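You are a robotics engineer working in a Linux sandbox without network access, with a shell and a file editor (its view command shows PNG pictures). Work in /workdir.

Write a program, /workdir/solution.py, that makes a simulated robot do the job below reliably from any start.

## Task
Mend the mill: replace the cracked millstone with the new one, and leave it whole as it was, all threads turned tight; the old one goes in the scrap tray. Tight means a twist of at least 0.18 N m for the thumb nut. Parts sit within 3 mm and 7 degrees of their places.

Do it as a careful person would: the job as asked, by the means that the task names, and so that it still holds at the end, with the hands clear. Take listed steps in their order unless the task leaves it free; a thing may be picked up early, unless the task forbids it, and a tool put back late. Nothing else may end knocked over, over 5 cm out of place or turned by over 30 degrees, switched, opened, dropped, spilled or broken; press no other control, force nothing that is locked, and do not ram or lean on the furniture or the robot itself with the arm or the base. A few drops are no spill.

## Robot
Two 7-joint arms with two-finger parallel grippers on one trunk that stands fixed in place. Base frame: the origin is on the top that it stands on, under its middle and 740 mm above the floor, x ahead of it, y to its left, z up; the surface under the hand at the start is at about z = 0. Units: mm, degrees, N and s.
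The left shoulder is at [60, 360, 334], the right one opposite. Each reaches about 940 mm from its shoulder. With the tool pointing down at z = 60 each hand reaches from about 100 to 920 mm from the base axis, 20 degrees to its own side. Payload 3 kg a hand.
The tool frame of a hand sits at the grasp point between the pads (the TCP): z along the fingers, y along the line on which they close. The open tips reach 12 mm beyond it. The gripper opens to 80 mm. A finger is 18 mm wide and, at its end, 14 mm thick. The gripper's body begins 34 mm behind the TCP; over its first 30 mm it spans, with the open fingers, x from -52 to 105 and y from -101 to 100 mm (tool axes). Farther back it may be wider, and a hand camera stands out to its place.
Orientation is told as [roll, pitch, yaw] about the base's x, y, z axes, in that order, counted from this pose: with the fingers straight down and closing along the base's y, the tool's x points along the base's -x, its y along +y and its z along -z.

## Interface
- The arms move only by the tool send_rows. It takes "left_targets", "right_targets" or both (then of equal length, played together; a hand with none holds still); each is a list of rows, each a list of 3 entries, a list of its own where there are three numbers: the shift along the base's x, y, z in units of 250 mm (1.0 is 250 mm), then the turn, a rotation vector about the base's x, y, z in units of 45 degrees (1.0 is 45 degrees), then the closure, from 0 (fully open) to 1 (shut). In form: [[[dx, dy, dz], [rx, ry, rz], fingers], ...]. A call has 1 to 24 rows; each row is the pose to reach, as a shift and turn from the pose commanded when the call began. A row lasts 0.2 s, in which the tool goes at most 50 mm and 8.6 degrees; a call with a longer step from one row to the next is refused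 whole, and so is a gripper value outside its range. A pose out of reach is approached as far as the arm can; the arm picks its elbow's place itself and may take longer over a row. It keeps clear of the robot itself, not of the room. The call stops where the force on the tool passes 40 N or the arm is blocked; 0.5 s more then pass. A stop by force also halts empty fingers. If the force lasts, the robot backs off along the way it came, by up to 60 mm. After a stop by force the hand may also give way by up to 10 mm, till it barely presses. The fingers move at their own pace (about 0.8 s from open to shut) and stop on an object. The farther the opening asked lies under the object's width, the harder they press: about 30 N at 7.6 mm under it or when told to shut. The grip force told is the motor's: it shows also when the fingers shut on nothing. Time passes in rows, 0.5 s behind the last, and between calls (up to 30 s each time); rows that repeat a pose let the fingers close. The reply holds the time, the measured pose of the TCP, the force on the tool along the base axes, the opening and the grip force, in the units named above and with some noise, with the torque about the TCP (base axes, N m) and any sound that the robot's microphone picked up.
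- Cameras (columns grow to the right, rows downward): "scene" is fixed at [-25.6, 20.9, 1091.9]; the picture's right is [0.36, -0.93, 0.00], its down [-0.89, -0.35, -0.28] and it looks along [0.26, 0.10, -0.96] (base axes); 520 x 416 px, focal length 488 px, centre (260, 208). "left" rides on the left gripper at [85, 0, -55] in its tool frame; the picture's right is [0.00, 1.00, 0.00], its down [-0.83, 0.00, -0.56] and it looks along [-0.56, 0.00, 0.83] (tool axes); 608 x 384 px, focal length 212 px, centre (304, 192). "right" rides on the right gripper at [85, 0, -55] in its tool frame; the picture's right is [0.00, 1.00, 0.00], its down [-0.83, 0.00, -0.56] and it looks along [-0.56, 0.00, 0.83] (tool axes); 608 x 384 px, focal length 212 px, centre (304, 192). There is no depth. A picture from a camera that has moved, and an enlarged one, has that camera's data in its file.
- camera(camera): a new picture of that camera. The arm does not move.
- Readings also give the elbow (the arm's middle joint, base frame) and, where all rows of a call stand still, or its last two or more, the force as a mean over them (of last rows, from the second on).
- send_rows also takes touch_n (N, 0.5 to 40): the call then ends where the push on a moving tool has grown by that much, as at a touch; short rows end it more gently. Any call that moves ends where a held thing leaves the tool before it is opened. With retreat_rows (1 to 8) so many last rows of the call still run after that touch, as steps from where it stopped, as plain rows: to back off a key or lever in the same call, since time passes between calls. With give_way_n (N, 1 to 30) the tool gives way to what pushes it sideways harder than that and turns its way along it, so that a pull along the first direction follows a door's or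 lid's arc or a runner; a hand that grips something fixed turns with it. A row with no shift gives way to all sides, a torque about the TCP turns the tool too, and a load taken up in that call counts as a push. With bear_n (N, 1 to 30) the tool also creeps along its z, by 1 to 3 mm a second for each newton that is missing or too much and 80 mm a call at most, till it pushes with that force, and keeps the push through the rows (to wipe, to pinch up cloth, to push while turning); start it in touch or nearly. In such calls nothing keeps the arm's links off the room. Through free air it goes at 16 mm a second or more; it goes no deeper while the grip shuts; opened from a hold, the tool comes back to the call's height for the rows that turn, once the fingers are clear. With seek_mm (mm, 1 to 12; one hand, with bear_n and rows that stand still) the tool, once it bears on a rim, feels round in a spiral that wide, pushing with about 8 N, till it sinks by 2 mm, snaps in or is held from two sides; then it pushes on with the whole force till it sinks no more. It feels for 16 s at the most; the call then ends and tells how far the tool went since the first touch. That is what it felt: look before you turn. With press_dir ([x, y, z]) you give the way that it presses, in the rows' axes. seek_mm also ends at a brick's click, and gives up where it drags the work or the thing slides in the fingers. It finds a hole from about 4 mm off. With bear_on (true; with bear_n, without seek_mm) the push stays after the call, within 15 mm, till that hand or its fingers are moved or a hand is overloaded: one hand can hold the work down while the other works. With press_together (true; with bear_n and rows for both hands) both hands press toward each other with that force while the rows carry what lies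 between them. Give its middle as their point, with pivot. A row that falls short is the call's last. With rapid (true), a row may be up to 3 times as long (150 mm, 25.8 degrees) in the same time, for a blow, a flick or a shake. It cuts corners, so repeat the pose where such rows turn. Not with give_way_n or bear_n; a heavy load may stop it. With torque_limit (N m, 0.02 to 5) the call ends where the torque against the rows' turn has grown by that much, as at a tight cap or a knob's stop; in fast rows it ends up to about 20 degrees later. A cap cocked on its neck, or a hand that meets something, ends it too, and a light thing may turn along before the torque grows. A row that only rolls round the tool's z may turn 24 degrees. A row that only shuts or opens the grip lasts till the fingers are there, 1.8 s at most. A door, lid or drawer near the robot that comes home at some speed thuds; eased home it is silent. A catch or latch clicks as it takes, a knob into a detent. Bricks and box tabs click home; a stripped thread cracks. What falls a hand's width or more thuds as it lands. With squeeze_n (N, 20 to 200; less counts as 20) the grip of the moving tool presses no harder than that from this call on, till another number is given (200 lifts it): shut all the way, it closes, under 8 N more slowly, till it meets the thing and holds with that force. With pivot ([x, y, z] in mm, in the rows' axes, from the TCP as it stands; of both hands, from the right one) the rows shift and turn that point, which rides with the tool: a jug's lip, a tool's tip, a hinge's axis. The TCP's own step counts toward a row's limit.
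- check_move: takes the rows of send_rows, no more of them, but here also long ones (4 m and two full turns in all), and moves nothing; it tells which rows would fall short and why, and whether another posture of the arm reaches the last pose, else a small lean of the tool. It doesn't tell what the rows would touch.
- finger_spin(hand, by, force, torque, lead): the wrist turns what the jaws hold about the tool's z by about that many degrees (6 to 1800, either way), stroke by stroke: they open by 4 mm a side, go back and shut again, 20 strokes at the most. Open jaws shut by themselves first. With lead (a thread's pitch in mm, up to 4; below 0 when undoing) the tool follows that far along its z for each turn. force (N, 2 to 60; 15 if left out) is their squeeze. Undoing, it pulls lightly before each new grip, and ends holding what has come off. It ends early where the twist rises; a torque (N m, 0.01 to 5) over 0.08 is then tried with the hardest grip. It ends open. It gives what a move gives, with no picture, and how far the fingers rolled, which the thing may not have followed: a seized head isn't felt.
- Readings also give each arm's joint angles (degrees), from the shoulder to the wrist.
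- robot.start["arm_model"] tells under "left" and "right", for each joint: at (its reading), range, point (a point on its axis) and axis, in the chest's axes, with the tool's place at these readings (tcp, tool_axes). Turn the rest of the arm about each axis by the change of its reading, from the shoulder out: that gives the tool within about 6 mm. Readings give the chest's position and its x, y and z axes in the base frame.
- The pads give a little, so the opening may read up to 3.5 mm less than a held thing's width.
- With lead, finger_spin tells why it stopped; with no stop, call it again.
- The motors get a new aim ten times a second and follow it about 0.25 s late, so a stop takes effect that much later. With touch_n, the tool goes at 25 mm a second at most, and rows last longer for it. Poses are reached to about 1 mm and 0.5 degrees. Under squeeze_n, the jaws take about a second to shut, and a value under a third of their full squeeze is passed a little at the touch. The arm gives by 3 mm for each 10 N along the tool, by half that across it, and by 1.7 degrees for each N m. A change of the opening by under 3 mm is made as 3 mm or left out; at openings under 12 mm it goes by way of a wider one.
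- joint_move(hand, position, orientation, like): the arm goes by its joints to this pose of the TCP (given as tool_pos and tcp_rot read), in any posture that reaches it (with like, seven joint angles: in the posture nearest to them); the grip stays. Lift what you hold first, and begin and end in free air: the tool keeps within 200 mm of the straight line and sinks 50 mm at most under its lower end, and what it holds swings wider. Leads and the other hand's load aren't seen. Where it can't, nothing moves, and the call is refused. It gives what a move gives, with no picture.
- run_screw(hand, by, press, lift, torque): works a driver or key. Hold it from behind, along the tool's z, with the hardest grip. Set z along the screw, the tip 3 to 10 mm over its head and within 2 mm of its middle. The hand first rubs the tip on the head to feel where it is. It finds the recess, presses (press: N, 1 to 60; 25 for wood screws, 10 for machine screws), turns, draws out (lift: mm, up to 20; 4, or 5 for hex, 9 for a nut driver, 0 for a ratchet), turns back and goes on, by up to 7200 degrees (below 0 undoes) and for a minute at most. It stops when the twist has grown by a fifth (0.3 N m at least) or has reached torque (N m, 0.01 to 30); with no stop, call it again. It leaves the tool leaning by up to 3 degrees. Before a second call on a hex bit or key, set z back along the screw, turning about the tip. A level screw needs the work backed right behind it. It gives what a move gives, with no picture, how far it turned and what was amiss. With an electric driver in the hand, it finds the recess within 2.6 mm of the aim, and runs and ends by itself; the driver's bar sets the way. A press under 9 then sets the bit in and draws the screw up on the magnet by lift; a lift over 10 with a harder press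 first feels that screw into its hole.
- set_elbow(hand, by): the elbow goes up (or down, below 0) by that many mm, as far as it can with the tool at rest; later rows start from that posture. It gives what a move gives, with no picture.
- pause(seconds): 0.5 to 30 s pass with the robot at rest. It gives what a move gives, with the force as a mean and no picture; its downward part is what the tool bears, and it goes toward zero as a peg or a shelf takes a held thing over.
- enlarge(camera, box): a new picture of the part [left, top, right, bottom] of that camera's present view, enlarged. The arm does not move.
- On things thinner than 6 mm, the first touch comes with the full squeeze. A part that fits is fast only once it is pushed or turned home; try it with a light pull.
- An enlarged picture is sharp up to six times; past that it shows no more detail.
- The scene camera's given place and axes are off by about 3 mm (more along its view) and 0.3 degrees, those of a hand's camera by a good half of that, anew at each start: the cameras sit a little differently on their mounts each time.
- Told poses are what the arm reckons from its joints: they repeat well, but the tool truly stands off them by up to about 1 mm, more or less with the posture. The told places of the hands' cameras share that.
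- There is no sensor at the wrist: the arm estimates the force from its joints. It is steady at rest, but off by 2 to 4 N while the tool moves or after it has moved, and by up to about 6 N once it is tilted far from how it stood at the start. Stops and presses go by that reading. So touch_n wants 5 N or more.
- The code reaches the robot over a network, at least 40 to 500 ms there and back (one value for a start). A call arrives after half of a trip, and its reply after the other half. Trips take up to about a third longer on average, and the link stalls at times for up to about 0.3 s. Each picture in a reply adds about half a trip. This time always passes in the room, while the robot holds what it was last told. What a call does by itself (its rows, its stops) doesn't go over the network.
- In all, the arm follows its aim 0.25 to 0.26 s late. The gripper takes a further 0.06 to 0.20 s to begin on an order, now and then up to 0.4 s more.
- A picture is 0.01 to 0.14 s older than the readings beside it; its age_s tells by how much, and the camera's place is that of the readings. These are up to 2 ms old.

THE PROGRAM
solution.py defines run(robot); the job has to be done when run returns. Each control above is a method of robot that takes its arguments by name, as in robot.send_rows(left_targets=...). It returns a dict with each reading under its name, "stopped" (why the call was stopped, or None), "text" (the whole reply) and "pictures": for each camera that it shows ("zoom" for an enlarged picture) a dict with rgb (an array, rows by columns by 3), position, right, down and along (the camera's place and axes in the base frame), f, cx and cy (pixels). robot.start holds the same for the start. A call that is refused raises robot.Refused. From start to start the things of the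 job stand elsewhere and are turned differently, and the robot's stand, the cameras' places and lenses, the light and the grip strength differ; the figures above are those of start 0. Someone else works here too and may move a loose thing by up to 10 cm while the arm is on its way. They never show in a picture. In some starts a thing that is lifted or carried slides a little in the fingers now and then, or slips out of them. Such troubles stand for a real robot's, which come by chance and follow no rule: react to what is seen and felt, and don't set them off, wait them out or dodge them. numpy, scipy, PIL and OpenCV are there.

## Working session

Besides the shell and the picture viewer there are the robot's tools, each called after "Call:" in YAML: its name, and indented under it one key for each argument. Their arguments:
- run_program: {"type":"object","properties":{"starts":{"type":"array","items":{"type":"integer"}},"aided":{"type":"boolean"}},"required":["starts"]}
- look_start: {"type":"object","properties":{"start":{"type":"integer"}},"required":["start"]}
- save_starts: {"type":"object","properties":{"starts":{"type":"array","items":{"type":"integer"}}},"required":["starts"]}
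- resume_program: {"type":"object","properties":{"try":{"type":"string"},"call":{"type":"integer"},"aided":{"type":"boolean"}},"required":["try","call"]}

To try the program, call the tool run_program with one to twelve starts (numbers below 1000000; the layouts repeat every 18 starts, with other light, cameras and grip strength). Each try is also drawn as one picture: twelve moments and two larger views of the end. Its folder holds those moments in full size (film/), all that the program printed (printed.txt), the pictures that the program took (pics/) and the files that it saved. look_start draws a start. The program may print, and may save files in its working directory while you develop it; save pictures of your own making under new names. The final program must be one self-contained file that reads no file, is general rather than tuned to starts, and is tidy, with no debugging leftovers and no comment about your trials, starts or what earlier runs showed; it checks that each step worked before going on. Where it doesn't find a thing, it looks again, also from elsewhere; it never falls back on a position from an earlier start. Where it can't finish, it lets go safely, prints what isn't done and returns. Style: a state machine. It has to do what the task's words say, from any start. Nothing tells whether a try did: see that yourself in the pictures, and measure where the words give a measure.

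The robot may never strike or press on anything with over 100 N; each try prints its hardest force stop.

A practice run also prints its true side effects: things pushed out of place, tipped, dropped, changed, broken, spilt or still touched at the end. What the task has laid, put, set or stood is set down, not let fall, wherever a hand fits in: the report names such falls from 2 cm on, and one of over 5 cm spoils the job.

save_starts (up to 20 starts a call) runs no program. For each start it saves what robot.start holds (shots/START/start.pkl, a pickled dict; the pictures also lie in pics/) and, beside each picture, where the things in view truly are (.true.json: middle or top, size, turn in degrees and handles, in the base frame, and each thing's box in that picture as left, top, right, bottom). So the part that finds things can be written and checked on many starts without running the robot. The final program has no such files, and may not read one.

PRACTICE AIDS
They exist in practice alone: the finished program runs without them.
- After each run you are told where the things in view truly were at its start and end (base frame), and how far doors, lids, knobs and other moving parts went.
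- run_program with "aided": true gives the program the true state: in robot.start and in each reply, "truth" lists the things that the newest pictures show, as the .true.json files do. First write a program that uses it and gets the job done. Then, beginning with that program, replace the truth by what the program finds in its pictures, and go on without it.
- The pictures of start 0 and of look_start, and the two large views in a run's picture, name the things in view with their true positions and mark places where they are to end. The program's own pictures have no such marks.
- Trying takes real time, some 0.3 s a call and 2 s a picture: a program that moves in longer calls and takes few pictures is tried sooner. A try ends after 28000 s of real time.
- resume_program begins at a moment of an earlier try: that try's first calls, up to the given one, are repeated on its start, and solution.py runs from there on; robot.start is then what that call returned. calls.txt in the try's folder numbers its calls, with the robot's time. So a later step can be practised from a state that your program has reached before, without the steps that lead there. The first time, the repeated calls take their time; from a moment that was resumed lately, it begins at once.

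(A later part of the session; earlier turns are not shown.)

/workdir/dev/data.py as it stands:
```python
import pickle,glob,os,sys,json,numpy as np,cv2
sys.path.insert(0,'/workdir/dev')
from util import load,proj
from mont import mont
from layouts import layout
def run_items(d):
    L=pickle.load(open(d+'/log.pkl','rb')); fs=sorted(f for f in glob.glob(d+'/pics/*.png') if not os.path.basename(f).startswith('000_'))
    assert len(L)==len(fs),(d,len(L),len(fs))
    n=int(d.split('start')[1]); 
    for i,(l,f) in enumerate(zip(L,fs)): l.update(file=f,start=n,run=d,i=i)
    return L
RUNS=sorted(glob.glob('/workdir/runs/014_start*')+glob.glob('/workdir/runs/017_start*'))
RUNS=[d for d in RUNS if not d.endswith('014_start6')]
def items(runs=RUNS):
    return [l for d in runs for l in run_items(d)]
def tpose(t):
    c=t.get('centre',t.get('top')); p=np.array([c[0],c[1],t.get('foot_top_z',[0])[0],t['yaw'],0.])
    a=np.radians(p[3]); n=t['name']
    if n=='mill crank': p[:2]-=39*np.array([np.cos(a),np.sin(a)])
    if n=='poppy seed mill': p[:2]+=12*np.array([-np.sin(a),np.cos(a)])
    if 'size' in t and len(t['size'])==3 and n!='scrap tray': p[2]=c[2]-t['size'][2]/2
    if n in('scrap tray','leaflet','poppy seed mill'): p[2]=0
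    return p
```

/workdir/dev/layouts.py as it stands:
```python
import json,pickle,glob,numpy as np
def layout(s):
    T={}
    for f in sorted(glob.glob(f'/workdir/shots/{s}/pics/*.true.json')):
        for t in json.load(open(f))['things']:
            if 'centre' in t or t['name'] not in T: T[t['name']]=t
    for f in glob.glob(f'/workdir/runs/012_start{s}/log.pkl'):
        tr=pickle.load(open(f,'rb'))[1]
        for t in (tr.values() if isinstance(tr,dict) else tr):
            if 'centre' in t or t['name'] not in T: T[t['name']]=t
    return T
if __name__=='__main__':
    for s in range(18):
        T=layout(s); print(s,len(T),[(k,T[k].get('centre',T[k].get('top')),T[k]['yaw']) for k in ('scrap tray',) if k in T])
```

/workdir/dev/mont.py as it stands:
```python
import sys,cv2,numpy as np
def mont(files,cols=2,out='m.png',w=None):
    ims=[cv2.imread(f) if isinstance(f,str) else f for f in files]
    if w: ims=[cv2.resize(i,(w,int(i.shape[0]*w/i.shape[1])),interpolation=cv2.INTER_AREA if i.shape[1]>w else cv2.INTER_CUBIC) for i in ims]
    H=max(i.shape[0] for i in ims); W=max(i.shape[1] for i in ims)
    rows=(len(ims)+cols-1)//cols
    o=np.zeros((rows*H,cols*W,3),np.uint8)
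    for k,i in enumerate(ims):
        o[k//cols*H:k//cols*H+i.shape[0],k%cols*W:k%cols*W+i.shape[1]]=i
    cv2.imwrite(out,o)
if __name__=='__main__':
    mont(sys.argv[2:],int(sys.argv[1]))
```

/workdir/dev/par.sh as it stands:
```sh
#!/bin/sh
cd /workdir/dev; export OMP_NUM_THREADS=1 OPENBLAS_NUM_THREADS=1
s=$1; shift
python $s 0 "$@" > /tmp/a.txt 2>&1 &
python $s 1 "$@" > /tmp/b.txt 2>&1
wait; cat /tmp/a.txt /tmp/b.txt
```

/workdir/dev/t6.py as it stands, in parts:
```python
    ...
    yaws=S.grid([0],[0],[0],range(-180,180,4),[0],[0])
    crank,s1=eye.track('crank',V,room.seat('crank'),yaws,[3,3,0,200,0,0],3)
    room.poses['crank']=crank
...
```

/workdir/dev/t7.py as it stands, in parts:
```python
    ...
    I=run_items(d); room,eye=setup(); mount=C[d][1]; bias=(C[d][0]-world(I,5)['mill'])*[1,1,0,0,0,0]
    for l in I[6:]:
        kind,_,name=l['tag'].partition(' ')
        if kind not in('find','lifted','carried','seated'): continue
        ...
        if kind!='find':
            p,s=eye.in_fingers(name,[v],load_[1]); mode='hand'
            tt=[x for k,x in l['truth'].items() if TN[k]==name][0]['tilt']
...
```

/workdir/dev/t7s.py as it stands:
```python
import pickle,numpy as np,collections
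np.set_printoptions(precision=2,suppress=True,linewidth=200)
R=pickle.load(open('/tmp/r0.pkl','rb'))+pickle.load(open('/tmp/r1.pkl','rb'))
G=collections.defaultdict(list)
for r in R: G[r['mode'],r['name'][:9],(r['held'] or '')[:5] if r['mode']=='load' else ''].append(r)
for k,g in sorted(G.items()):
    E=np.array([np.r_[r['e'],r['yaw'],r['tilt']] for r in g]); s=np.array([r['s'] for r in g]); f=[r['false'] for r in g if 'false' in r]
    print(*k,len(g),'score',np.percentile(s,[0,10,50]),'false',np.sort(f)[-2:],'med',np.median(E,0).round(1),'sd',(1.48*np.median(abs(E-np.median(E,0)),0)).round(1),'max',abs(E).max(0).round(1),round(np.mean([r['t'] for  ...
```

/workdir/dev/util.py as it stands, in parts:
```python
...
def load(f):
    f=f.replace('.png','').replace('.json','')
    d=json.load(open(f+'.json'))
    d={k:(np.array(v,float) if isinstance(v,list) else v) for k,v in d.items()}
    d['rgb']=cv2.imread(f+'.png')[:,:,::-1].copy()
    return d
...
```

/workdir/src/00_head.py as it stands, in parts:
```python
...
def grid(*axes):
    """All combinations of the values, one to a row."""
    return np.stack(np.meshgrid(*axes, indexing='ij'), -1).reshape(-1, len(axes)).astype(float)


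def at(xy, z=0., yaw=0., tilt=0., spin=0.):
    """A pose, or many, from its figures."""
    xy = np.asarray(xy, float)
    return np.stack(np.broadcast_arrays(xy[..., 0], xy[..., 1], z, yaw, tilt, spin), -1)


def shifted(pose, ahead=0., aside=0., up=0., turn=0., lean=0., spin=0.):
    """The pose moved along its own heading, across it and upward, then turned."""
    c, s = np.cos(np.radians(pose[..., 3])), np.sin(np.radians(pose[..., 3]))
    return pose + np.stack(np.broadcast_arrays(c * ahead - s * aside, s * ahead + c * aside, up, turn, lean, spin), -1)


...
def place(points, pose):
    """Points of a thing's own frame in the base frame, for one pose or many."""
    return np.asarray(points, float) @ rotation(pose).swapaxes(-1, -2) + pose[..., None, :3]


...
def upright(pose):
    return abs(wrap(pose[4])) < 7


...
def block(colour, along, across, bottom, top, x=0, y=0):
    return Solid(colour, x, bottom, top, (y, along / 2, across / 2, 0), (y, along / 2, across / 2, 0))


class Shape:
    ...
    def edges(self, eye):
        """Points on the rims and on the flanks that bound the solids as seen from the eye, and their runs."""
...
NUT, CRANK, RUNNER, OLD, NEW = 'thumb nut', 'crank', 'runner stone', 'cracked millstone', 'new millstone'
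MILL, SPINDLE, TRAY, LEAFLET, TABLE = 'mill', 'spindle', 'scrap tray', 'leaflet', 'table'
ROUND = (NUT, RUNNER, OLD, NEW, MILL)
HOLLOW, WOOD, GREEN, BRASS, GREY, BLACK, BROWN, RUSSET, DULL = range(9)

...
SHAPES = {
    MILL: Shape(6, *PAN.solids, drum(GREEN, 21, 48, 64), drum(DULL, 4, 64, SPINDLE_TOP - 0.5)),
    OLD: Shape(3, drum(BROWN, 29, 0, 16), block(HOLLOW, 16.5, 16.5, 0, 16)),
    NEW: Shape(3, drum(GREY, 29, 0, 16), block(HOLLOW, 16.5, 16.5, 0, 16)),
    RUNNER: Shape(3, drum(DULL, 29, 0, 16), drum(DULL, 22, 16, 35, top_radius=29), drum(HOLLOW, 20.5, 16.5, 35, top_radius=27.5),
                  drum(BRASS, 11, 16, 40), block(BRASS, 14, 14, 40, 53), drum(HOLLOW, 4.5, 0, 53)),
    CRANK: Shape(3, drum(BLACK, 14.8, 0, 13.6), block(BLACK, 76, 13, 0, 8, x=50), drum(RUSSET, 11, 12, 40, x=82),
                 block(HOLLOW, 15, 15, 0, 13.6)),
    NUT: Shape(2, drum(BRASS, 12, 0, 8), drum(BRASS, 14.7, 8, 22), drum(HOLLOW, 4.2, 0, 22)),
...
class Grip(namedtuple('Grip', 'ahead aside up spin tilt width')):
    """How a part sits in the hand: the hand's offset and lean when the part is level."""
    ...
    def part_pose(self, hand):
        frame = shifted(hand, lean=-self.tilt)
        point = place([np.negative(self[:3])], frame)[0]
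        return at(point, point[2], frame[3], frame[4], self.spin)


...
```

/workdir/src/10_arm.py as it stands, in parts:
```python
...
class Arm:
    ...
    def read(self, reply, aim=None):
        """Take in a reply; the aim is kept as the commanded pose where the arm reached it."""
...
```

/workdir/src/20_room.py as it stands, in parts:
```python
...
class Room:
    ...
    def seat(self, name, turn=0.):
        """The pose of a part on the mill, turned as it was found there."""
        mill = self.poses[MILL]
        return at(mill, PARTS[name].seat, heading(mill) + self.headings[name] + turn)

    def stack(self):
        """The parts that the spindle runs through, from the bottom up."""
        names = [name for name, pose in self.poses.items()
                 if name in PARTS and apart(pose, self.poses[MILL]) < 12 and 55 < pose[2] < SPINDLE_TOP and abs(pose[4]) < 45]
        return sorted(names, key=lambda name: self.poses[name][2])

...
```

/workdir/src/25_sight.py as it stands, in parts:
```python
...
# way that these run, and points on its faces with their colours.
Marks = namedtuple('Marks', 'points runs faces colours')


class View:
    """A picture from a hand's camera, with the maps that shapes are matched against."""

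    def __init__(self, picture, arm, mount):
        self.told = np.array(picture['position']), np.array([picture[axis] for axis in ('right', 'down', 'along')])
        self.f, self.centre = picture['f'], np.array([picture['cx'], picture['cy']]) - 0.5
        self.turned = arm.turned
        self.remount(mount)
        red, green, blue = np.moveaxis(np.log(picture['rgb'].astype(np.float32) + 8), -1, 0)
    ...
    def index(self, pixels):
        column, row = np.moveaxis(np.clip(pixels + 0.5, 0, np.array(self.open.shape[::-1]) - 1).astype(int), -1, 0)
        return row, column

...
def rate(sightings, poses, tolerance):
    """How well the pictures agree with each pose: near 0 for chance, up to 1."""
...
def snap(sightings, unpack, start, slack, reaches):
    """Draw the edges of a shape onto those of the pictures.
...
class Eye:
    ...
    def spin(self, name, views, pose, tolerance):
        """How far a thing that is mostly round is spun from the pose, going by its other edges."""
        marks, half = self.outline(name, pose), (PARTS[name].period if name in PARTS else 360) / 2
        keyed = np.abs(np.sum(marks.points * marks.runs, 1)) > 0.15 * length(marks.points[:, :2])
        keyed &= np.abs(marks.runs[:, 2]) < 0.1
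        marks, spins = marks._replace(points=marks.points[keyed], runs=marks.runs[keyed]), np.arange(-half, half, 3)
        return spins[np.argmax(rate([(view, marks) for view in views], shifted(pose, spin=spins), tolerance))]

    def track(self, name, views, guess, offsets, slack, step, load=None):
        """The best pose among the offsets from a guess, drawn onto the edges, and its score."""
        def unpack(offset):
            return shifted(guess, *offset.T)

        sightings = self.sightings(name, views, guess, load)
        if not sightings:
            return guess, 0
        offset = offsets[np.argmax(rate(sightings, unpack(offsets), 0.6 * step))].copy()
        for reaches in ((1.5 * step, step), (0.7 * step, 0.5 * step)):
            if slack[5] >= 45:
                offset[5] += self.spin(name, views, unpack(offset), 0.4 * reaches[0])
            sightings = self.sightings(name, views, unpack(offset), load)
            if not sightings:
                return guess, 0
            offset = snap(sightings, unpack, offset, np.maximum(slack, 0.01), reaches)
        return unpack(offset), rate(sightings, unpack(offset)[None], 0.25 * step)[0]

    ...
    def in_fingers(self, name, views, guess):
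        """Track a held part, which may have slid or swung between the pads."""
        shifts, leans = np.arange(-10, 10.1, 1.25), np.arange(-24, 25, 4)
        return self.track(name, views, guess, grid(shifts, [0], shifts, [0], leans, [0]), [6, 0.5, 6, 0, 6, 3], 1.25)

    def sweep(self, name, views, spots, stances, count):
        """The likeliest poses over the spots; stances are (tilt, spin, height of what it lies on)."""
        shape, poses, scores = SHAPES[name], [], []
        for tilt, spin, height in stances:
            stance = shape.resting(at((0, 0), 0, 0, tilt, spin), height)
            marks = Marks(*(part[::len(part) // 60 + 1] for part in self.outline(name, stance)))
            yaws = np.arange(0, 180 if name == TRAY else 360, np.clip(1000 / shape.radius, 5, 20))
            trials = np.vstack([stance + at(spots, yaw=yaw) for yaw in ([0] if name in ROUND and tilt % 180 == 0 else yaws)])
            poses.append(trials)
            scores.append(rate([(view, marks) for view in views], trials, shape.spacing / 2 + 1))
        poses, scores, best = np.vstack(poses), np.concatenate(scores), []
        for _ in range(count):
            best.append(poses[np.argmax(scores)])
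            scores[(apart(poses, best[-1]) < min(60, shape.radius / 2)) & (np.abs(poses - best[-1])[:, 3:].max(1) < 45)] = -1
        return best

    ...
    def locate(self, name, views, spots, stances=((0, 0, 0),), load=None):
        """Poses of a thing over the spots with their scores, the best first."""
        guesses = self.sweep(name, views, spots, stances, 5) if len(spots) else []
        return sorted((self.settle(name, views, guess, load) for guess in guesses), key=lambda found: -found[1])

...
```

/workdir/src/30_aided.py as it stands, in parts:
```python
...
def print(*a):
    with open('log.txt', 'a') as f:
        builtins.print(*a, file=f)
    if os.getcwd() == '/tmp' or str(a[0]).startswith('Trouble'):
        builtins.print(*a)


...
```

View /workdir/m.png

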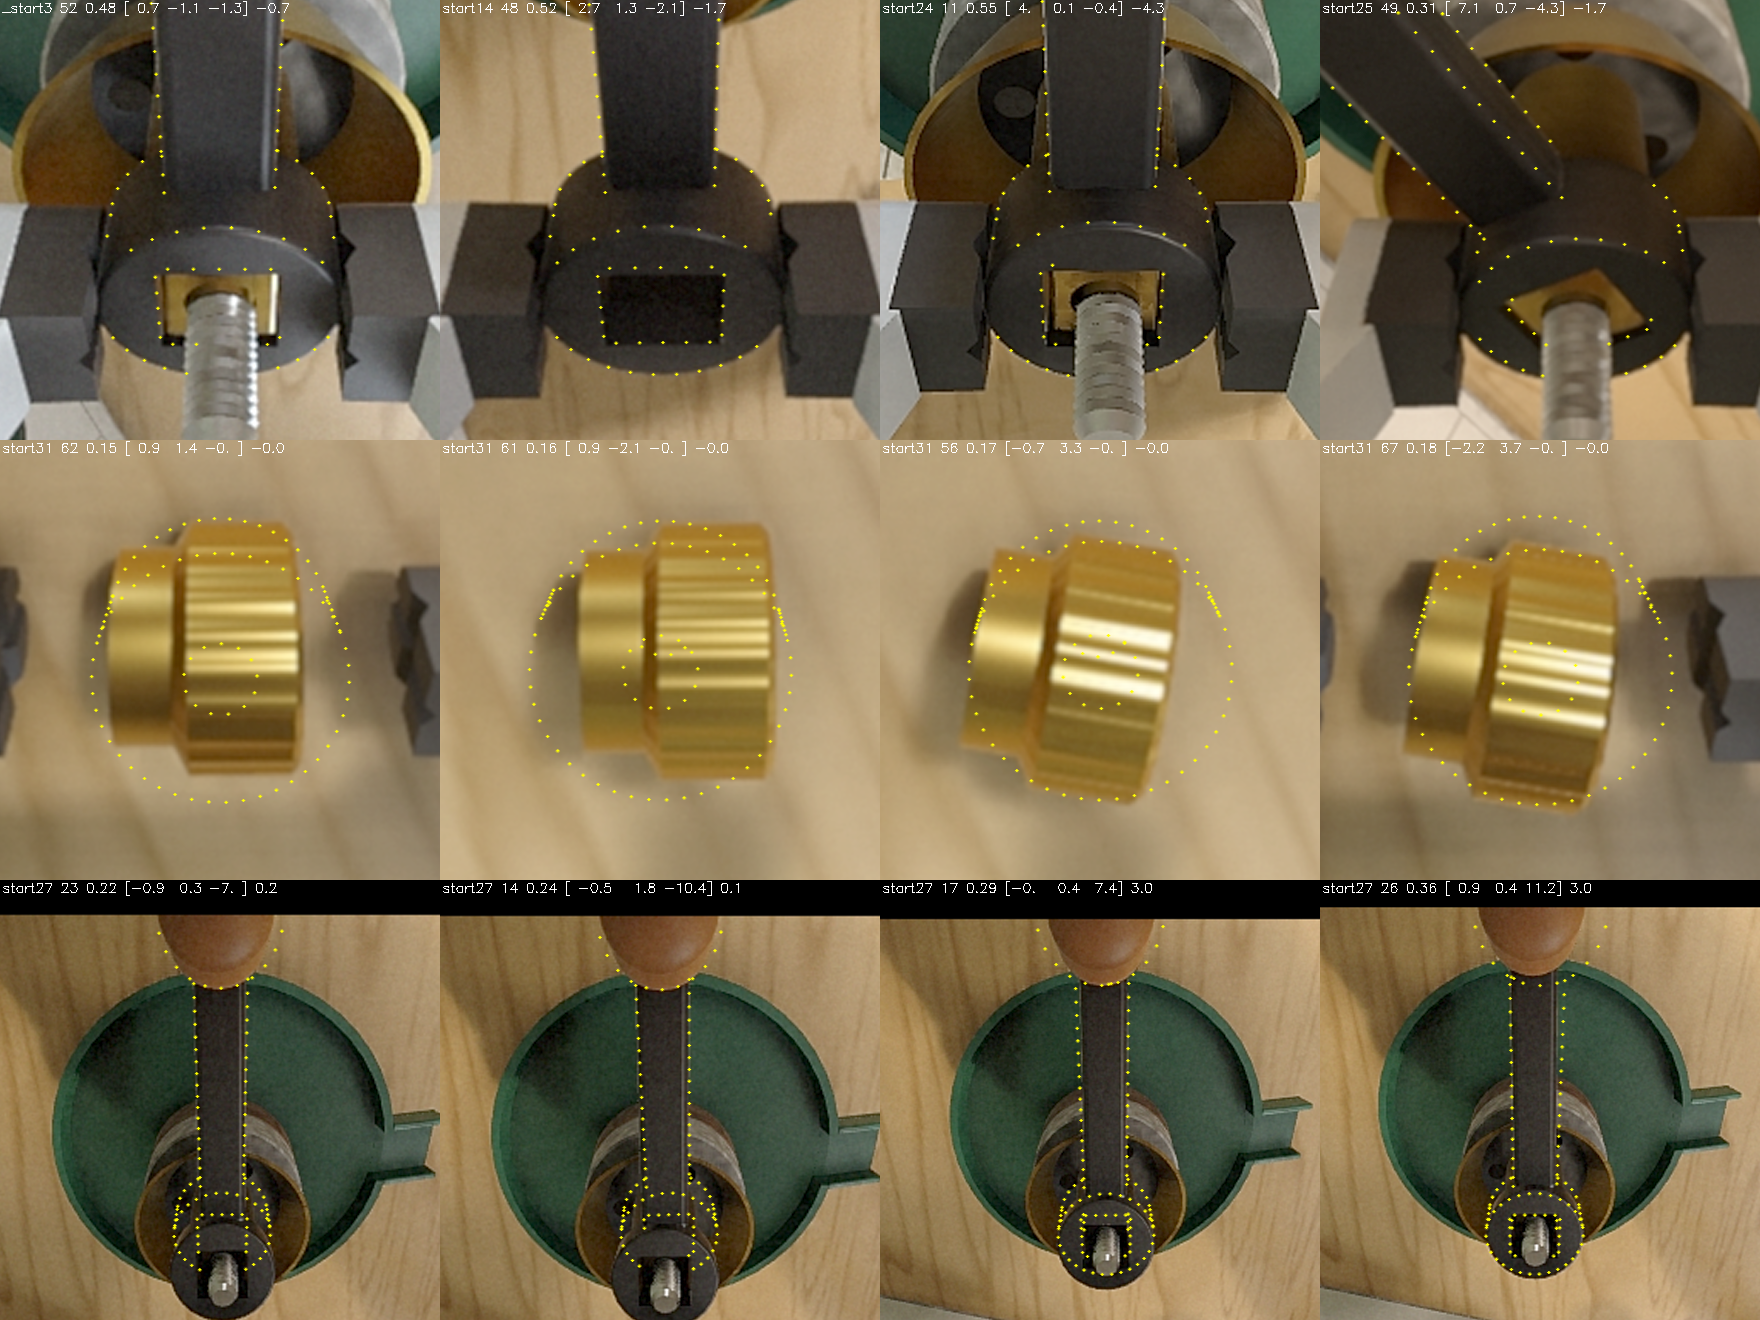

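```bash
cd /workdir; python - <<'E'
p='src/00_head.py'; s=open(p).read()
s=s.replace("block(BLACK, 76, 13, 0, 8, x=50)","block(BLACK, 76, 12.2, 0, 8, x=50)").replace("block(HOLLOW, 15, 15, 0, 13.6)","block(HOLLOW, 14.6, 14.6, 0, 13.6)")
s=s.replace('''        frame = shifted(hand, lean=-self.tilt)
        point = place([np.negative(self[:3])], frame)[0]
        return at(point, point[2], frame[3], frame[4], self.spin)
''','''        frame = shifted(hand, lean=-self.tilt)
        point = place(-np.stack(self[:3], -1)[..., None, :], frame)[..., 0, :]
        return at(point, point[..., 2], frame[..., 3], frame[..., 4], self.spin)
''')
open(p,'w').write(s)
p='src/25_sight.py'; s=open(p).read()
a=s.index("    def track(self"); b=s.index("    def sweep(self")
s=s[:a]+'''    def track(self, name, views, unpack, offsets, slack, step, load=None):
        """Choose among offsets, which unpack turns into poses, and draw the best onto the edges."""
        offset = np.zeros(6)
        for reaches in ((), (1.5 * step, step), (0.7 * step, 0.5 * step)):
            if reaches and slack[5] >= 45:
                offset[5] += self.spin(name, views, unpack(offset), 0.4 * reaches[0])
            sightings = self.sightings(name, views, unpack(offset), load)
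            if not sightings:
                return Found(unpack(offset), 0)
            if reaches:
                offset = snap(sightings, unpack, offset, np.maximum(slack, 0.01), reaches)
            else:
                offset += offsets[np.argmax(rate(sightings, unpack(offsets), 0.6 * step))]
        return Found(unpack(offset), rate(sightings, unpack(offset)[None], 0.25 * step)[0])

    def settle(self, name, views, guess, load=None):
        """Track a thing that lies about where and how it is thought to."""
        step, loose = SHAPES[name].spacing / 2 + 0.5, not upright(guess)
        shifts = step * np.arange(-5, 6)
        turns = np.arange(-4, 5) * min(4, 500 / SHAPES[name].radius) if loose or name not in ROUND else np.zeros(1)
        slack = [20, 20, 3 * loose, 20 * turns.any(), 6 * loose, 60 * (name in SQUARED)]
        return self.track(name, views, around(guess), grid(shifts, shifts, [0], turns, [0], [0]), slack, step, load)

    def on_spindle(self, name, views, guess):
        """Track a part that the spindle runs through, which may stand a little high."""
        turns = np.arange(-9, 10, 3) if name == CRANK else [0]
        slack = [0.3, 0.3, 6, 10 * (name == CRANK), 2 * (name == CRANK), 60 * (name in SQUARED)]
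        return self.track(name, views, around(guess), grid([0], [0], np.arange(-9, 9.1, 1.5), turns, [0], [0]), slack, 1.5)

    def in_fingers(self, name, views, grip, hand):
        """Track a held part.  It may have sunk or swung between the pads; other slides must show clearly."""
        def unpack(offset):
            return Grip(*np.add(grip, offset).T).part_pose(hand)

        shifts, leans = np.arange(-10, 10.1, 1.25), np.arange(-24, 25, 4)
        sunk = self.track(name, views, unpack, grid([0], [0], shifts, [0], leans, [0]), [0, 0.5, 6, 3, 6, 0], 1.25)
        slid = self.track(name, views, unpack, grid(shifts, [0], shifts, [0], leans, [0]), [6, 0.5, 6, 3, 6, 0], 1.25)
        return slid if slid.score > sunk.score + 0.1 else sunk

'''+s[b:]
s=s.replace('''class View:''','''Found = namedtuple('Found', 'pose score')


def around(guess):
    return lambda offset: shifted(guess, *offset.T)


class View:''',1).replace("faces colours')\n\n\nFound","faces colours')\nFound").replace("key=lambda found: -found[1]","key=lambda found: -found.score")
open(p,'w').write(s)
p='src/00_head.py'; s=open(p).read()
s=s.replace("ROUND = (NUT, RUNNER, OLD, NEW, MILL)\n","ROUND, SQUARED = (NUT, RUNNER, OLD, NEW, MILL), (RUNNER, OLD, NEW)\n")
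open(p,'w').write(s)
p='dev/t7.py'; s=open(p).read()
s=s.replace("eye.in_fingers(name,[v],load_[1])","eye.in_fingers(name,[v],grip,hand)")
s=s.replace("for l in I[6:]:","for l in I[6:]:\n        if d[-2:] in ('27','31') and l['i']>(12 if d[-2:]=='27' else 50): break")
open(p,'w').write(s)
p='dev/t6.py'; s=open(p).read()
s=s.replace("room.seat('crank'),yaws","S.around(room.seat('crank')),yaws")
open(p,'w').write(s)
E
time dev/par.sh t7.py; python dev/t7s.py
```

```text
free cracked m  15 score [0.49 0.58 0.65] false [0.1 0.1] med [-0.1 -0.1 -0.   0.4  0. ] sd [0.7 0.8 0.  0.3 0. ] max [1.3 1.4 0.  3.1 0. ] 0.1
free crank  43 score [0.48 0.52 0.6 ] false [0.15 0.26] med [ 0.  0. -0.  0.  0.] sd [0.6 0.7 0.  0.5 0. ] max [1.4 1.4 0.  1.  0. ] 0.1
free new mills  36 score [0.28 0.54 0.61] false [0.11 0.11] med [ 0.3 -0.  -0.   1.  -0. ] sd [0.6 0.7 0.  1.6 0. ] max [1.5 0.9 0.  4.5 0. ] 0.1
free runner st  40 score [0.54 0.6  0.68] false [0.14 0.17] med [ 0.2 -0.4 -0.5 -1.   0. ] sd [0.8 0.5 0.  0.9 0. ] max [1.4 2.8 0.5 3.4 0. ] 0.2
free thumb nut  38 score [0.35 0.44 0.56] false [0.11 0.11] med [-0.2 -0.  -0.   0.  -0. ] sd [0.6 0.6 0.  0.  0. ] max [2.2 1.6 0.  0.  0. ] 0.1
hand cracked m  34 score [0.49 0.54 0.59] false [] med [ 0.5  0.1 -1.8  0.1 -1.1] sd [1.  0.6 0.6 0.4 4.5] max [ 3.1  1.2  2.9  1.4 11.1] 0.2
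hand crank  82 score [0.38 0.48 0.55] false [] med [ 1.1  0.   0.2 -0.1 -1.3] sd [0.9 0.6 0.7 0.3 1.2] max [4.2 1.3 3.3 0.8 4.3] 0.2
hand new mills  40 score [0.4  0.47 0.53] false [] med [ 1.   0.  -1.7 -0.  -2. ] sd [0.8 0.6 0.7 0.8 4.2] max [ 2.7  1.2  3.2  3.  10.2] 0.2
hand runner st  82 score [0.45 0.49 0.55] false [] med [ 0.4 -0.1 -0.1 -0.  -0.5] sd [0.5 0.6 0.7 1.5 0.4] max [1.8 1.8 1.7 3.4 2.1] 0.4
hand thumb nut  64 score [0.33 0.38 0.48] false [] med [ 0.7  0.2 -0.7 -0.   1.8] sd [1.1 0.7 0.7 0.  1. ] max [3.5 1.4 1.9 0.  2.9] 0.2
load mill crank 11 score [0.36 0.37 0.41] false [] med [-0.2 -0.2  0.  -0.2  0. ] sd [0.8 0.8 0.  2.7 0. ] max [0.9 1.4 0.  6.4 0. ] 0.2
load mill new m 12 score [0.41 0.44 0.57] false [] med [-0.  -0.2 -0.   0.5  0. ] sd [0.5 1.  0.  2.3 0. ] max [3.5 2.9 0.  3.7 0. ] 0.2
load mill runne 12 score [0.58 0.6  0.62] false [] med [-0.1 -0.2  0.  -1.4  0. ] sd [0.6 1.1 0.  3.3 0. ] max [1.2 1.1 0.  5.6 0. ] 0.2
load mill thumb 10 score [0.39 0.52 0.54] false [] med [-0.3 -0.   0.  -0.9  0. ] sd [0.6 0.6 0.  5.  0. ] max [1.3 3.6 0.  6.5 0. ] 0.2
load scrap tra crack 14 score [0.48 0.5  0.61] false [] med [ 0.2 -0.4 -0.  -0.1  0. ] sd [0.8 1.2 0.  0.4 0. ] max [2.4 3.2 0.  0.7 0. ] 0.1
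spin cracked m  17 score [0.33 0.65 0.67] false [] med [ 0.  -0.2 -1.   0.2  0. ] sd [0.5 0.6 0.5 0.4 0. ] max [1.  1.1 9.7 5.7 0. ] 0.1
spin crank  28 score [0.51 0.52 0.54] false [] med [-0.   0.1  2.2 -0.1  1.8] sd [0.7 0.6 1.1 0.2 0.7] max [1.2 1.2 4.4 0.6 3.1] 0.1
spin new mills  11 score [0.19 0.5  0.62] false [] med [ 0.1 -0.1 -0.7  0.3 -0. ] sd [0.6 0.5 0.8 0.7 0. ] max [ 1.   1.1  3.9 13.3  0. ] 0.1
spin runner st  27 score [0.58 0.62 0.65] false [] med [-0.  -0.2  0.1  0.2  0. ] sd [0.4 0.4 0.2 1.9 0. ] max [1.  1.  1.3 7.3 0. ] 0.2
spin thumb nut  45 score [0.32 0.4  0.51] false [] med [ 0.1 -0.  -0.6  0.   0. ] sd [0.8 0.5 0.6 0.  0. ] max [1.9 1.3 2.3 0.  0. ] 0.1
real	1m25.006s
user	2m28.231s
sys	0m2.038s
```

```bash
cd /workdir; python - <<'E'
p='src/25_sight.py'; s=open(p).read()
a=s.index("        sunk = self.track"); b=s.index("    def sweep(self")
s=s[:a]+"        return self.track(name, views, unpack, grid(shifts, [0], shifts, [0], leans, [0]), [2, 0.5, 6, 3, 3, 0], 1.25)\n\n"+s[b:]
s=s.replace('"""Track a held part.  It may have sunk or swung between the pads; other slides must show clearly."""','"""Track a held part, which may have slid or swung between the pads."""')
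s=s.replace("""        turns = np.arange(-9, 10, 3) if name == CRANK else [0]
        slack = [0.3, 0.3, 6,""","""        shifts, turns = (-1.5, 0, 1.5), np.arange(-9, 10, 3) if name == CRANK else [0]
        slack = [1, 1, 6,""").replace("grid([0], [0], np.arange(-9, 9.1, 1.5), turns","grid(shifts, shifts, np.arange(-9, 9.1, 1.5), turns")
open(p,'w').write(s)
E
time dev/par.sh t7.py; python dev/t7s.py | grep -v "^free\|^load"; python - <<'E'
import pickle,numpy as np
R=pickle.load(open('/tmp/r0.pkl','rb'))+pickle.load(open('/tmp/r1.pkl','rb'))
print([ (round(r['p'][2],1),round(r['tilt'],1)) for r in R if r['mode']=='spin' and r['name']=='crank'])
print([ (round(r['p'][2],1),round(r['z'])) for r in R if r['mode']=='spin' and r['name']=='thumb nut'])
E
```

```text
hand cracked m  34 score [0.52 0.55 0.61] false [] med [ 0.2  0.1 -1.5  0.2  0.5] sd [0.5 0.6 0.5 0.2 0.4] max [1.6 1.1 2.1 1.2 1.8] 0.2
hand crank  82 score [0.44 0.47 0.57] false [] med [ 1.5 -0.  -0.1 -0.  -1.3] sd [1.  0.6 0.5 0.3 1. ] max [3.6 1.3 3.8 1.  3.8] 0.2
hand new mills  40 score [0.45 0.49 0.57] false [] med [ 0.7 -0.  -1.4  0.3  0.5] sd [0.6 0.6 0.6 0.4 0.6] max [1.6 1.1 2.4 1.  2.3] 0.2
hand runner st  82 score [0.49 0.53 0.56] false [] med [ 0.6 -0.1 -0.6 -0.8 -0.1] sd [0.7 0.6 0.3 0.5 0.2] max [2.2 1.8 1.2 2.4 0.7] 0.3
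hand thumb nut  64 score [0.35 0.42 0.51] false [] med [ 1.2  0.1 -1.2  0.   1.8] sd [0.6 0.7 0.6 0.  0.4] max [3.4 1.4 2.3 0.  2.6] 0.2
spin cracked m  17 score [0.64 0.65 0.68] false [] med [-0.3 -0.1 -1.   0.3 -0. ] sd [0.4 0.6 0.5 0.4 0. ] max [1.  1.2 2.2 0.8 0. ] 0.1
spin crank  28 score [0.51 0.52 0.55] false [] med [ 0.1  0.1  2.1 -0.   1.9] sd [0.4 0.8 0.7 0.2 0.3] max [1.2 1.4 3.7 0.5 3.9] 0.1
spin new mills  11 score [0.5  0.57 0.62] false [] med [ 0.3  0.  -0.6  0.8 -0. ] sd [0.6 0.5 0.7 0.9 0. ] max [1.  1.3 1.9 1.6 0. ] 0.1
spin runner st  27 score [0.58 0.63 0.66] false [] med [-0.2 -0.1  0.3 -0.4  0. ] sd [0.6 0.5 0.4 1.4 0. ] max [1.1 1.  0.9 3.1 0. ] 0.2
spin thumb nut  45 score [0.36 0.43 0.53] false [] med [ 0.4  0.1 -0.8  0.   0. ] sd [0.6 0.5 0.7 0.  0. ] max [2.  1.1 2.7 0.  0. ] 0.1
[(np.float64(122.4), np.float64(1.5)), (np.float64(122.0), np.float64(2.0)), (np.float64(121.6), np.float64(1.4)), (np.float64(122.0), np.float64(1.5)), (np.float64(122.4), np.float64(1.7)), (np.float64(122.5), np.float64(1.3)), (np.float64(123.2), np.float64(1.1)), (np.float64(121.6), np.float64(1.9)), (np.float64(122.1), np.float64(1.9)), (np.float64(121.1), np.float64(2.2)), (np.float64(120.1), np.float64(3.9)), (np.float64(122.0), np.float64(1.5)), (np.float64(121.8), np.float64(1.6)), (np.float64(121.7), np.float64(2.1)), (np.float64(122.1), np.float64(1.7)), (np.float64(120.7), np.float64(2.4)), (np.float64(120.7), np.float64(2.1)), (np.float64(121.2), np.float64(1.9)), (np.float64(121.2), np.float64(2.1)), (np.float64(120.6), np.float64(2.6)), (np.float64(121.6), np.float64(2.1)), (np.float64(121.3), np.float64(1.8)), (np.float64(121.5), np.float64(1.8)), (np.float64(121.5), np.float64(1.8)), (np.float64(122.0), np.float64(1.7)), (np.float64(121.0), np.float64(2.0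)), (np.float64(122.4), np.float64(1.2)), (np.float64(122.4), np.float64(1.9))]
[(np.float64(132.7), 200), (np.float64(140.2), 162), (np.float64(133.3), 200), (np.float64(140.6), 161), (np.float64(136.3), 215), (np.float64(132.7), 199), (np.float64(140.0), 162), (np.float64(133.0), 200), (np.float64(135.0), 155), (np.float64(133.4), 153), (np.float64(134.1), 215), (np.float64(132.5), 200), (np.float64(135.0), 157), (np.float64(133.2), 153), (np.float64(132.9), 215), (np.float64(133.8), 200), (np.float64(134.9), 155), (np.float64(133.8), 153), (np.float64(132.7), 215), (np.float64(133.1), 200), (np.float64(131.3), 200), (np.float64(132.7), 200), (np.float64(134.8), 155), (np.float64(132.9), 154), (np.float64(133.8), 215), (np.float64(132.0), 200), (np.float64(139.7), 162), (np.float64(131.6), 200), (np.float64(140.3), 162), (np.float64(140.2), 215), (np.float64(132.7), 200), (np.float64(134.3), 155), (np.float64(132.9), 154), (np.float64(133.2), 215), (np.float64(132.9), 200), (np.float64(134.9), 156), (np.float64(133.1), 153), (np.float64(133.8), 216), (np.float64(134.3), 200), (np.float64(132.8), 200), (np.float64(132.1), 200), (np.float64(133.1), 200), (np.float64(134.8), 157), (np.float64(133.5), 155), (np.float64(133.2), 216)]
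real	1m12.495s
user	2m7.105s
sys	0m1.139s
```

```bash
cd /workdir; python - <<'E'
import sys; sys.path.insert(0,'dev')
from data import *
import pickle
for d in RUNS:
    I=run_items(d); o=[]
    for n in ('poppy seed mill','scrap tray','leaflet'):
        P=np.array([np.r_[l['truth'][n].get('centre',l['truth'][n].get('top'))[:2],l['truth'][n]['yaw']] for l in I if n in l['truth']]); o.append(np.ptp(P,axis=0) if len(P) else None)
    print(d[-11:],*o, sum('seek' in x for x in open(d+'/log.txt')) if os.path.exists(d+'/log.txt') else '')
R=pickle.load(open('/tmp/r0.pkl','rb'))+pickle.load(open('/tmp/r1.pkl','rb'))
for r in R:
    if r['name']=='mill' and np.hypot(*r['e'][:2])>1.8: print(r['d'],r['i'],r['held'],r['e'].round(1),r['s'],r['yaw'])
E
grep -h -B1 -A2 seek runs/017*/log.txt | head -80
```

```text
/014_start1 [0. 0. 0.] [0. 0. 0.] [0. 0. 0.] 
014_start11 [0. 0. 0.] [0. 0. 0.] [0. 0. 0.] 
014_start14 [0. 0. 0.] [0. 0. 0.] [0. 0. 0.] 
/014_start3 [0. 0. 0.] [0. 0. 0.] [0. 0. 0.] 
/014_start8 [0. 0. 0.] [0. 0. 0.] [0. 0. 0.] 
017_start18 [0. 0. 0.] [0. 0. 0.] [0. 0. 0.] 3
017_start20 [0. 0. 0.] [0. 0. 0.] [0. 0. 0.] 0
017_start22 [0. 0. 0.] [0. 0. 0.] [0. 0. 0.] 0
017_start23 [0. 0. 0.] [0. 0. 0.] [0. 0. 0.] 0
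017_start24 [0. 0. 0.] [0. 0. 0.] [0. 0. 0.] 0
017_start25 [0. 0. 0.] [0. 0. 0.] [0. 0. 0.] 0
017_start26 [0. 0. 0.] [0. 0. 0.] [0. 0. 0.] 0
017_start27 [0. 0. 0.] [0. 0. 0.] [0. 0. 0.] 0
017_start29 [0. 0. 0.] [0. 0. 0.] [0. 0. 0.] 0
017_start31 [0. 0. 0.] [0. 0. 0.] [0. 0. 0.] 1
017_start33 [0. 0. 0.] [0. 0. 0.] [0. 0. 0.] 2
017_start35 [0. 0. 0.] [0. 0. 0.] [0. 0. 0.] 4
/workdir/runs/017_start25 30 new millstone [-3.5 -1.3  0. ] 0.4290934004207278 -3.737697546019575
/workdir/runs/017_start31 30 new millstone [-1.8 -2.9 -0. ] 0.41495806037670396 -3.3033021690872033
/workdir/runs/017_start18 56 thumb nut [ 0.4 -3.6  0. ] 0.39412034522187056 -1.8776586055454345
   touch True 13.1 [-0.4 -0.4 13.1 -0.   0. ]
   seek [-0.   0.4  4.7  0.2 -1.2] stopped in row 2 (right hand): it sank and bears again, or is held from two sides; the commanded pos
   touch True 4.3 [ 0.2  0.3  4.3  0.3 -1.1]
   seek [ 0.2  0.4  2.9  0.4 -0.3] stopped in row 2 (right hand): it sank and bears again, or is held from two sides; the commanded pos
   touch True 2.9 [ 0.2  0.4  2.9  0.5 -0.2]
   seek [ 0.2  0.3  2.9  0.4 -0.3] stopped in row 2 (right hand): it sank and bears again, or is held from two sides; the commanded pos
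Trouble: the new millstone does not go home [361.6  98.1  84.9 -56.7  44.7] stopped in row 2 (right hand): it sank and bears again, or is held from two sides; the commanded pose is now the measured one
recover new millstone [361.6  98.1  84.9 -56.7  44.7]
--
   touch True 12.4 [ 0.6  0.7 12.4 -0.  -0.2]
   seek [-0.6 -1.1 -0.3  0.   0.2] stopped in row 2 (right hand): it sank and bears again, or is held from two sides; the commanded pos
   touch True -0.3 [-0.1 -0.4 -0.3 -0.   0.2]
   in hand seated crank [-0.5 -0.9 -0.3] 0.0 0 29.1
--
   touch True 8.9 [-0.6  0.5  8.9  0.5  0. ]
   seek [-0.3  0.3  0.3  0.5 -0.1] stopped in row 2 (right hand): it sank and bears again, or is held from two sides; the commanded pos
   touch True 0.2 [-0.1  0.4  0.2  0.3  0.1]
   in hand seated new millstone [-0.4  0.1  0.2] -0.3 0 57.4
--
   touch True 8.1 [ 1.3 -0.6 15.5  0.  -0. ]
   seek [-0.1  0.1  7.1  1.   0.1] stopped in row 2 (right hand): it sank and bears again, or is held from two sides; the commanded pos
   touch True -0.3 [-0.1  0.1  7.1  0.6  0.1]
   in hand seated thumb nut [0.1 0.1 0.1] 0 0 28.9
--
   touch True 8.4 [ 0.4 -0.4  8.4  0.   0.1]
   seek [ 0.5 -0.4  0.5  0.  -0.5] stopped in row 2 (right hand): it sank and bears again, or is held from two sides; the commanded pos
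   touch True -0.5 [ 0.5 -0.3 -0.5 -0.1 -0.3]
   in hand seated new millstone [-0.5  0.3 -1.5] 0.1 0 57.0
--
   touch True 6.0 [0.4 0.1 6.  0.3 0.3]
   seek [-0.3 -0.4  6.   0.5 -0. ] stopped in row 2 (right hand): it sank and bears again, or is held from two sides; the commanded pos
   touch True 5.9 [-0.2 -0.4  5.9  0.6 -0. ]
   seek [0.2 0.4 6.1 0.6 0.1] stopped in row 2 (right hand): it sank and bears again, or is held from two sides; the commanded pos
   touch True 6.1 [0.3 0.4 6.1 0.5 0.1]
   seek [-0.7 -0.6  6.3  0.1 -0.3] stopped in row 2 (right hand): it sank and bears again, or is held from two sides; the commanded pos
Trouble: the runner stone does not go home [359.3  99.6 139.7  89.6  -0.3] stopped in row 2 (right hand): it sank and bears again, or is held from two sides; the commanded pose is now the measured one
recover runner stone [359.3  99.6 139.7  89.6  -0.3]
```

```bash
cd /workdir; python - <<'E'
import pickle,numpy as np
for s in range(18):
    d=pickle.load(open(f'shots/{s}/start.pkl','rb')); print(s,d['left_tool_pos'],d['left_tcp_rot'],d['right_tool_pos'],d['right_tcp_rot'])
E
grep -B3 "! shifted" runs/017*/log.txt | cut -c1-170 | head -90; head -3 runs/017_start24/calls.txt | cut -c1-300; grep -m1 survey runs/017*/log.txt
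```

```text
0 [401.5, 377.9, 446.4] [0.0, 0.0, 0.1] [558.5, -38.6, 373.5] [0.0, 0.0, 0.0]
1 [403.6, 384.7, 402.8] [0.0, 0.0, 0.1] [556.4, 59.2, 359.4] [0.0, 0.0, 0.1]
2 [396.1, 468.4, 410.5] [0.0, 0.0, 0.3] [484.8, -19.4, 441.9] [0.0, 0.0, 0.0]
3 [589.4, 360.4, 434.1] [0.0, 0.0, 0.0] [555.4, -144.6, 377.7] [0.0, 0.0, 0.0]
4 [506.5, 139.6, 435.8] [0.0, 0.0, 0.0] [497.1, -264.4, 385.4] [0.0, 0.0, 0.0]
5 [561.7, 248.8, 350.5] [0.0, 0.1, 0.1] [539.8, -211.3, 380.0] [0.0, 0.0, 0.0]
6 [462.5, 487.1, 356.6] [0.0, 0.0, 0.0] [480.5, 67.6, 447.2] [0.1, 0.0, 0.1]
7 [472.9, 319.0, 395.2] [0.0, 0.0, 0.0] [648.8, -197.7, 359.2] [0.0, 0.0, -0.2]
8 [429.3, 516.8, 368.9] [0.0, 0.0, 0.0] [483.6, 34.3, 369.7] [0.0, -0.1, 0.1]
9 [585.3, 214.7, 358.6] [0.0, 0.0, 0.0] [592.1, -295.9, 420.7] [0.0, 0.0, 0.0]
10 [462.9, 280.5, 349.8] [0.0, 0.1, 0.0] [464.9, -138.9, 341.6] [0.0, 0.0, 0.0]
11 [664.7, 156.3, 377.8] [0.0, 0.0, 0.1] [339.4, -359.5, 376.9] [-0.1, 0.1, 0.2]
12 [541.0, 240.7, 345.7] [0.0, 0.0, 0.0] [507.0, -216.2, 392.5] [0.0, 0.0, 0.0]
13 [496.7, 286.6, 343.5] [0.0, 0.0, 0.0] [516.1, -183.7, 442.5] [-0.1, 0.0, 0.0]
14 [411.5, 556.2, 449.1] [0.0, 0.0, 0.0] [478.9, 73.7, 416.4] [0.0, 0.0, 0.2]
15 [495.0, 445.6, 425.4] [0.0, 0.0, 0.0] [558.1, -41.9, 358.4] [0.0, 0.0, 0.0]
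16 [471.6, 463.9, 403.7] [0.0, -0.1, 0.0] [479.7, -72.1, 388.7] [0.0, 0.0, 0.0]
17 [437.0, 346.5, 366.6] [-0.1, 0.1, -0.2] [604.0, -157.1, 372.2] [0.0, 0.0, 0.0]
runs/017_start22/log.txt-   sits [360.   0.  64. 179.   0.] [ 360.    0.   64. -180.    0.]
runs/017_start22/log.txt-decide new millstone [362.5   1.4 200.1  19.7  44.7]
runs/017_start22/log.txt-pick_up runner stone [362.5   1.4 200.1  19.7  44.7]
runs/017_start22/log.txt:   ! shifted runner stone [614.0, 54.0, 27.0] -> [635.0, 45.0, 27.0] -99.0 0
runs/017_start22/log.txt:   ! shifted runner stone [635.0, 45.0, 27.0] -> [686.0, 24.0, 27.0] -84.0 0
runs/017_start22/log.txt-   MOVED [ 72. -30.   0.  15.   0.]
runs/017_start22/log.txt-pick_up runner stone [614.2  54.9 119.3  81.1  -0.3]
runs/017_start22/log.txt:   ! shifted runner stone [686.0, 24.0, 27.0] -> [692.0, 22.0, 27.0] -84.0 0
--
runs/017_start25/log.txt-   sits [310.  50.  80. -90.   0.] [310.  50.  80. 270.   0.]
runs/017_start25/log.txt-decide runner stone [309.4  50.7 222.7  90.3  -0. ]
runs/017_start25/log.txt-pick_up crank [309.4  50.7 222.7  90.3  -0. ]
runs/017_start25/log.txt:   ! shifted mill crank [127.0, 94.0, 22.0] -> [178.0, 103.0, 22.0] -59.0 0
--
runs/017_start26/log.txt-slide new millstone [352.5 -88.8 112.2  43.   20.1]
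runs/017_start26/log.txt-Trouble: the fingertips did not come to rest on the new millstone [142.1 191.6  21.3 164.1   0.1] 
runs/017_start26/log.txt-recover new millstone [142.1 191.6  21.3 164.1   0.1]
runs/017_start26/log.txt:   ! shifted new millstone [158.0, 193.0, 8.0] -> [123.0, 234.0, 8.0] 65.0 0
--
runs/017_start26/log.txt-   cannot [[370.0, 60.0, 430.0, 0.0, 34.0]]
runs/017_start26/log.txt-Trouble: there is no clear way to the next step [142.4 191.  229.6 164.1   0.2] 
runs/017_start26/log.txt-recover new millstone [142.4 191.  229.6 164.1   0.2]
runs/017_start26/log.txt:   ! shifted new millstone [123.0, 234.0, 8.0] -> [119.0, 247.0, 8.0] 82.0 0
--
runs/017_start31/log.txt-TILTED {'name': 'thumb nut', 'centre': [49.0, 111.0, 15.0], 'size': [30.0, 30.0, 22.0], 'yaw': 22.0, 'tilt': 90, 'foot_top_z': [-1.0, 31.0]}
runs/017_start31/log.txt-Trouble: the jaws shut to 22 mm and not on the thumb nut [ 51.3 111.4  20.1  21.9  29.8] 
runs/017_start31/log.txt-recover thumb nut [ 51.3 111.4  20.1  21.9  29.8]
runs/017_start31/log.txt:   ! shifted thumb nut [49.0, 111.0, 15.0] -> [55.0, 113.0, 15.0] 22.0 90
--
runs/017_start31/log.txt-TILTED {'name': 'thumb nut', 'centre': [55.0, 113.0, 15.0], 'size': [30.0, 30.0, 22.0], 'yaw': 22.0, 'tilt': 90, 'foot_top_z': [-5.0, 35.0]}
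runs/017_start31/log.txt-Trouble: the jaws shut to 22 mm and not on the thumb nut [ 56.5 114.5  16.5  32.1  29.8] 
runs/017_start31/log.txt-recover thumb nut [ 56.5 114.5  16.5  32.1  29.8]
runs/017_start31/log.txt:   ! shifted thumb nut [55.0, 113.0, 15.0] -> [42.0, 105.0, 15.0] 32.0 90
--
runs/017_start31/log.txt-TILTED {'name': 'thumb nut', 'centre': [42.0, 105.0, 15.0], 'size': [30.0, 30.0, 22.0], 'yaw': 32.0, 'tilt': 90, 'foot_top_z': [-6.0, 36.0]}
runs/017_start31/log.txt-Trouble: the jaws shut to 22 mm and not on the thumb nut [ 44.4 105.6  15.1  21.8  29.9] 
runs/017_start31/log.txt-recover thumb nut [ 44.4 105.6  15.1  21.8  29.9]
runs/017_start31/log.txt:   ! shifted thumb nut [42.0, 105.0, 15.0] -> [22.0, 97.0, 15.0] -159.0 90
--
runs/017_start33/log.txt-slide new millstone [194.7 -96.4 108.6 113.1  30.2]
runs/017_start33/log.txt-   pressing [ 0.4 -1.2 -0.4 -0.2 -0.2]
runs/017_start33/log.txt-   slid [ 1.1  1.  -0.8 -0.2 -0.2] 
runs/017_start33/log.txt:   ! shifted new millstone [218.0, 188.0, 8.0] -> [120.0, 107.0, 8.0] -91.0 0
--
runs/017_start33/log.txt-   sits [310. 150.  80. -90.   0.] [310. 150.  80. 270.   0.]
runs/017_start33/log.txt-decide runner stone [309.8 149.5 221.8  89.6  -0.2]
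runs/017_start33/log.txt-pick_up crank [309.8 149.5 221.8  89.6  -0.2]
runs/017_start33/log.txt:   ! shifted mill crank [486.0, 49.0, 22.0] -> [507.0, 99.0, 22.0] -38.0 0
runs/017_start33/log.txt-   MOVED [12.9 41.   0.  21.   0. ]
runs/017_start33/log.txt-pick_up crank [464.   81.9  79.1 123.9  -0. ]
runs/017_start33/log.txt:   ! shifted mill crank [509.0, 100.0, 22.0] -> [520.0, 126.0, 22.0] -22.0 0
1 1.6 s send_rows
2 1.9 s camera
3 4.4 s joint_move
runs/017_start18/log.txt:survey None [ 676.  -128.5  358.9    0.1   -0. ]
runs/017_start20/log.txt:survey None [538.7 -25.5 393.1  -0.2   0.1]
runs/017_start22/log.txt:survey None [ 648.9 -261.1  405.3    0.    -0. ]
runs/017_start23/log.txt:survey None [ 644.2 -235.8  427.8   -0.    -0.1]
runs/017_start24/log.txt:survey None [482.   54.7 443.8   0.1  -0. ]
runs/017_start25/log.txt:survey None [ 608.4 -188.5  447.8    0.1   -0. ]
runs/017_start26/log.txt:survey None [484.1  33.5 409.8  -0.   -0. ]
runs/017_start27/log.txt:survey None [ 483.5 -224.   438.4   -0.    -0. ]
runs/017_start29/log.txt:survey None [ 340.1 -359.8  389.4   -0.1    0. ]
runs/017_start31/log.txt:survey None [ 551.3 -152.3  390.9   -0.1    0. ]
runs/017_start33/log.txt:survey None [553.4 -24.3 448.7  -0.1  -0.1]
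runs/017_start35/log.txt:survey None [479.9 -70.6 424.7  -0.1   0. ]
```

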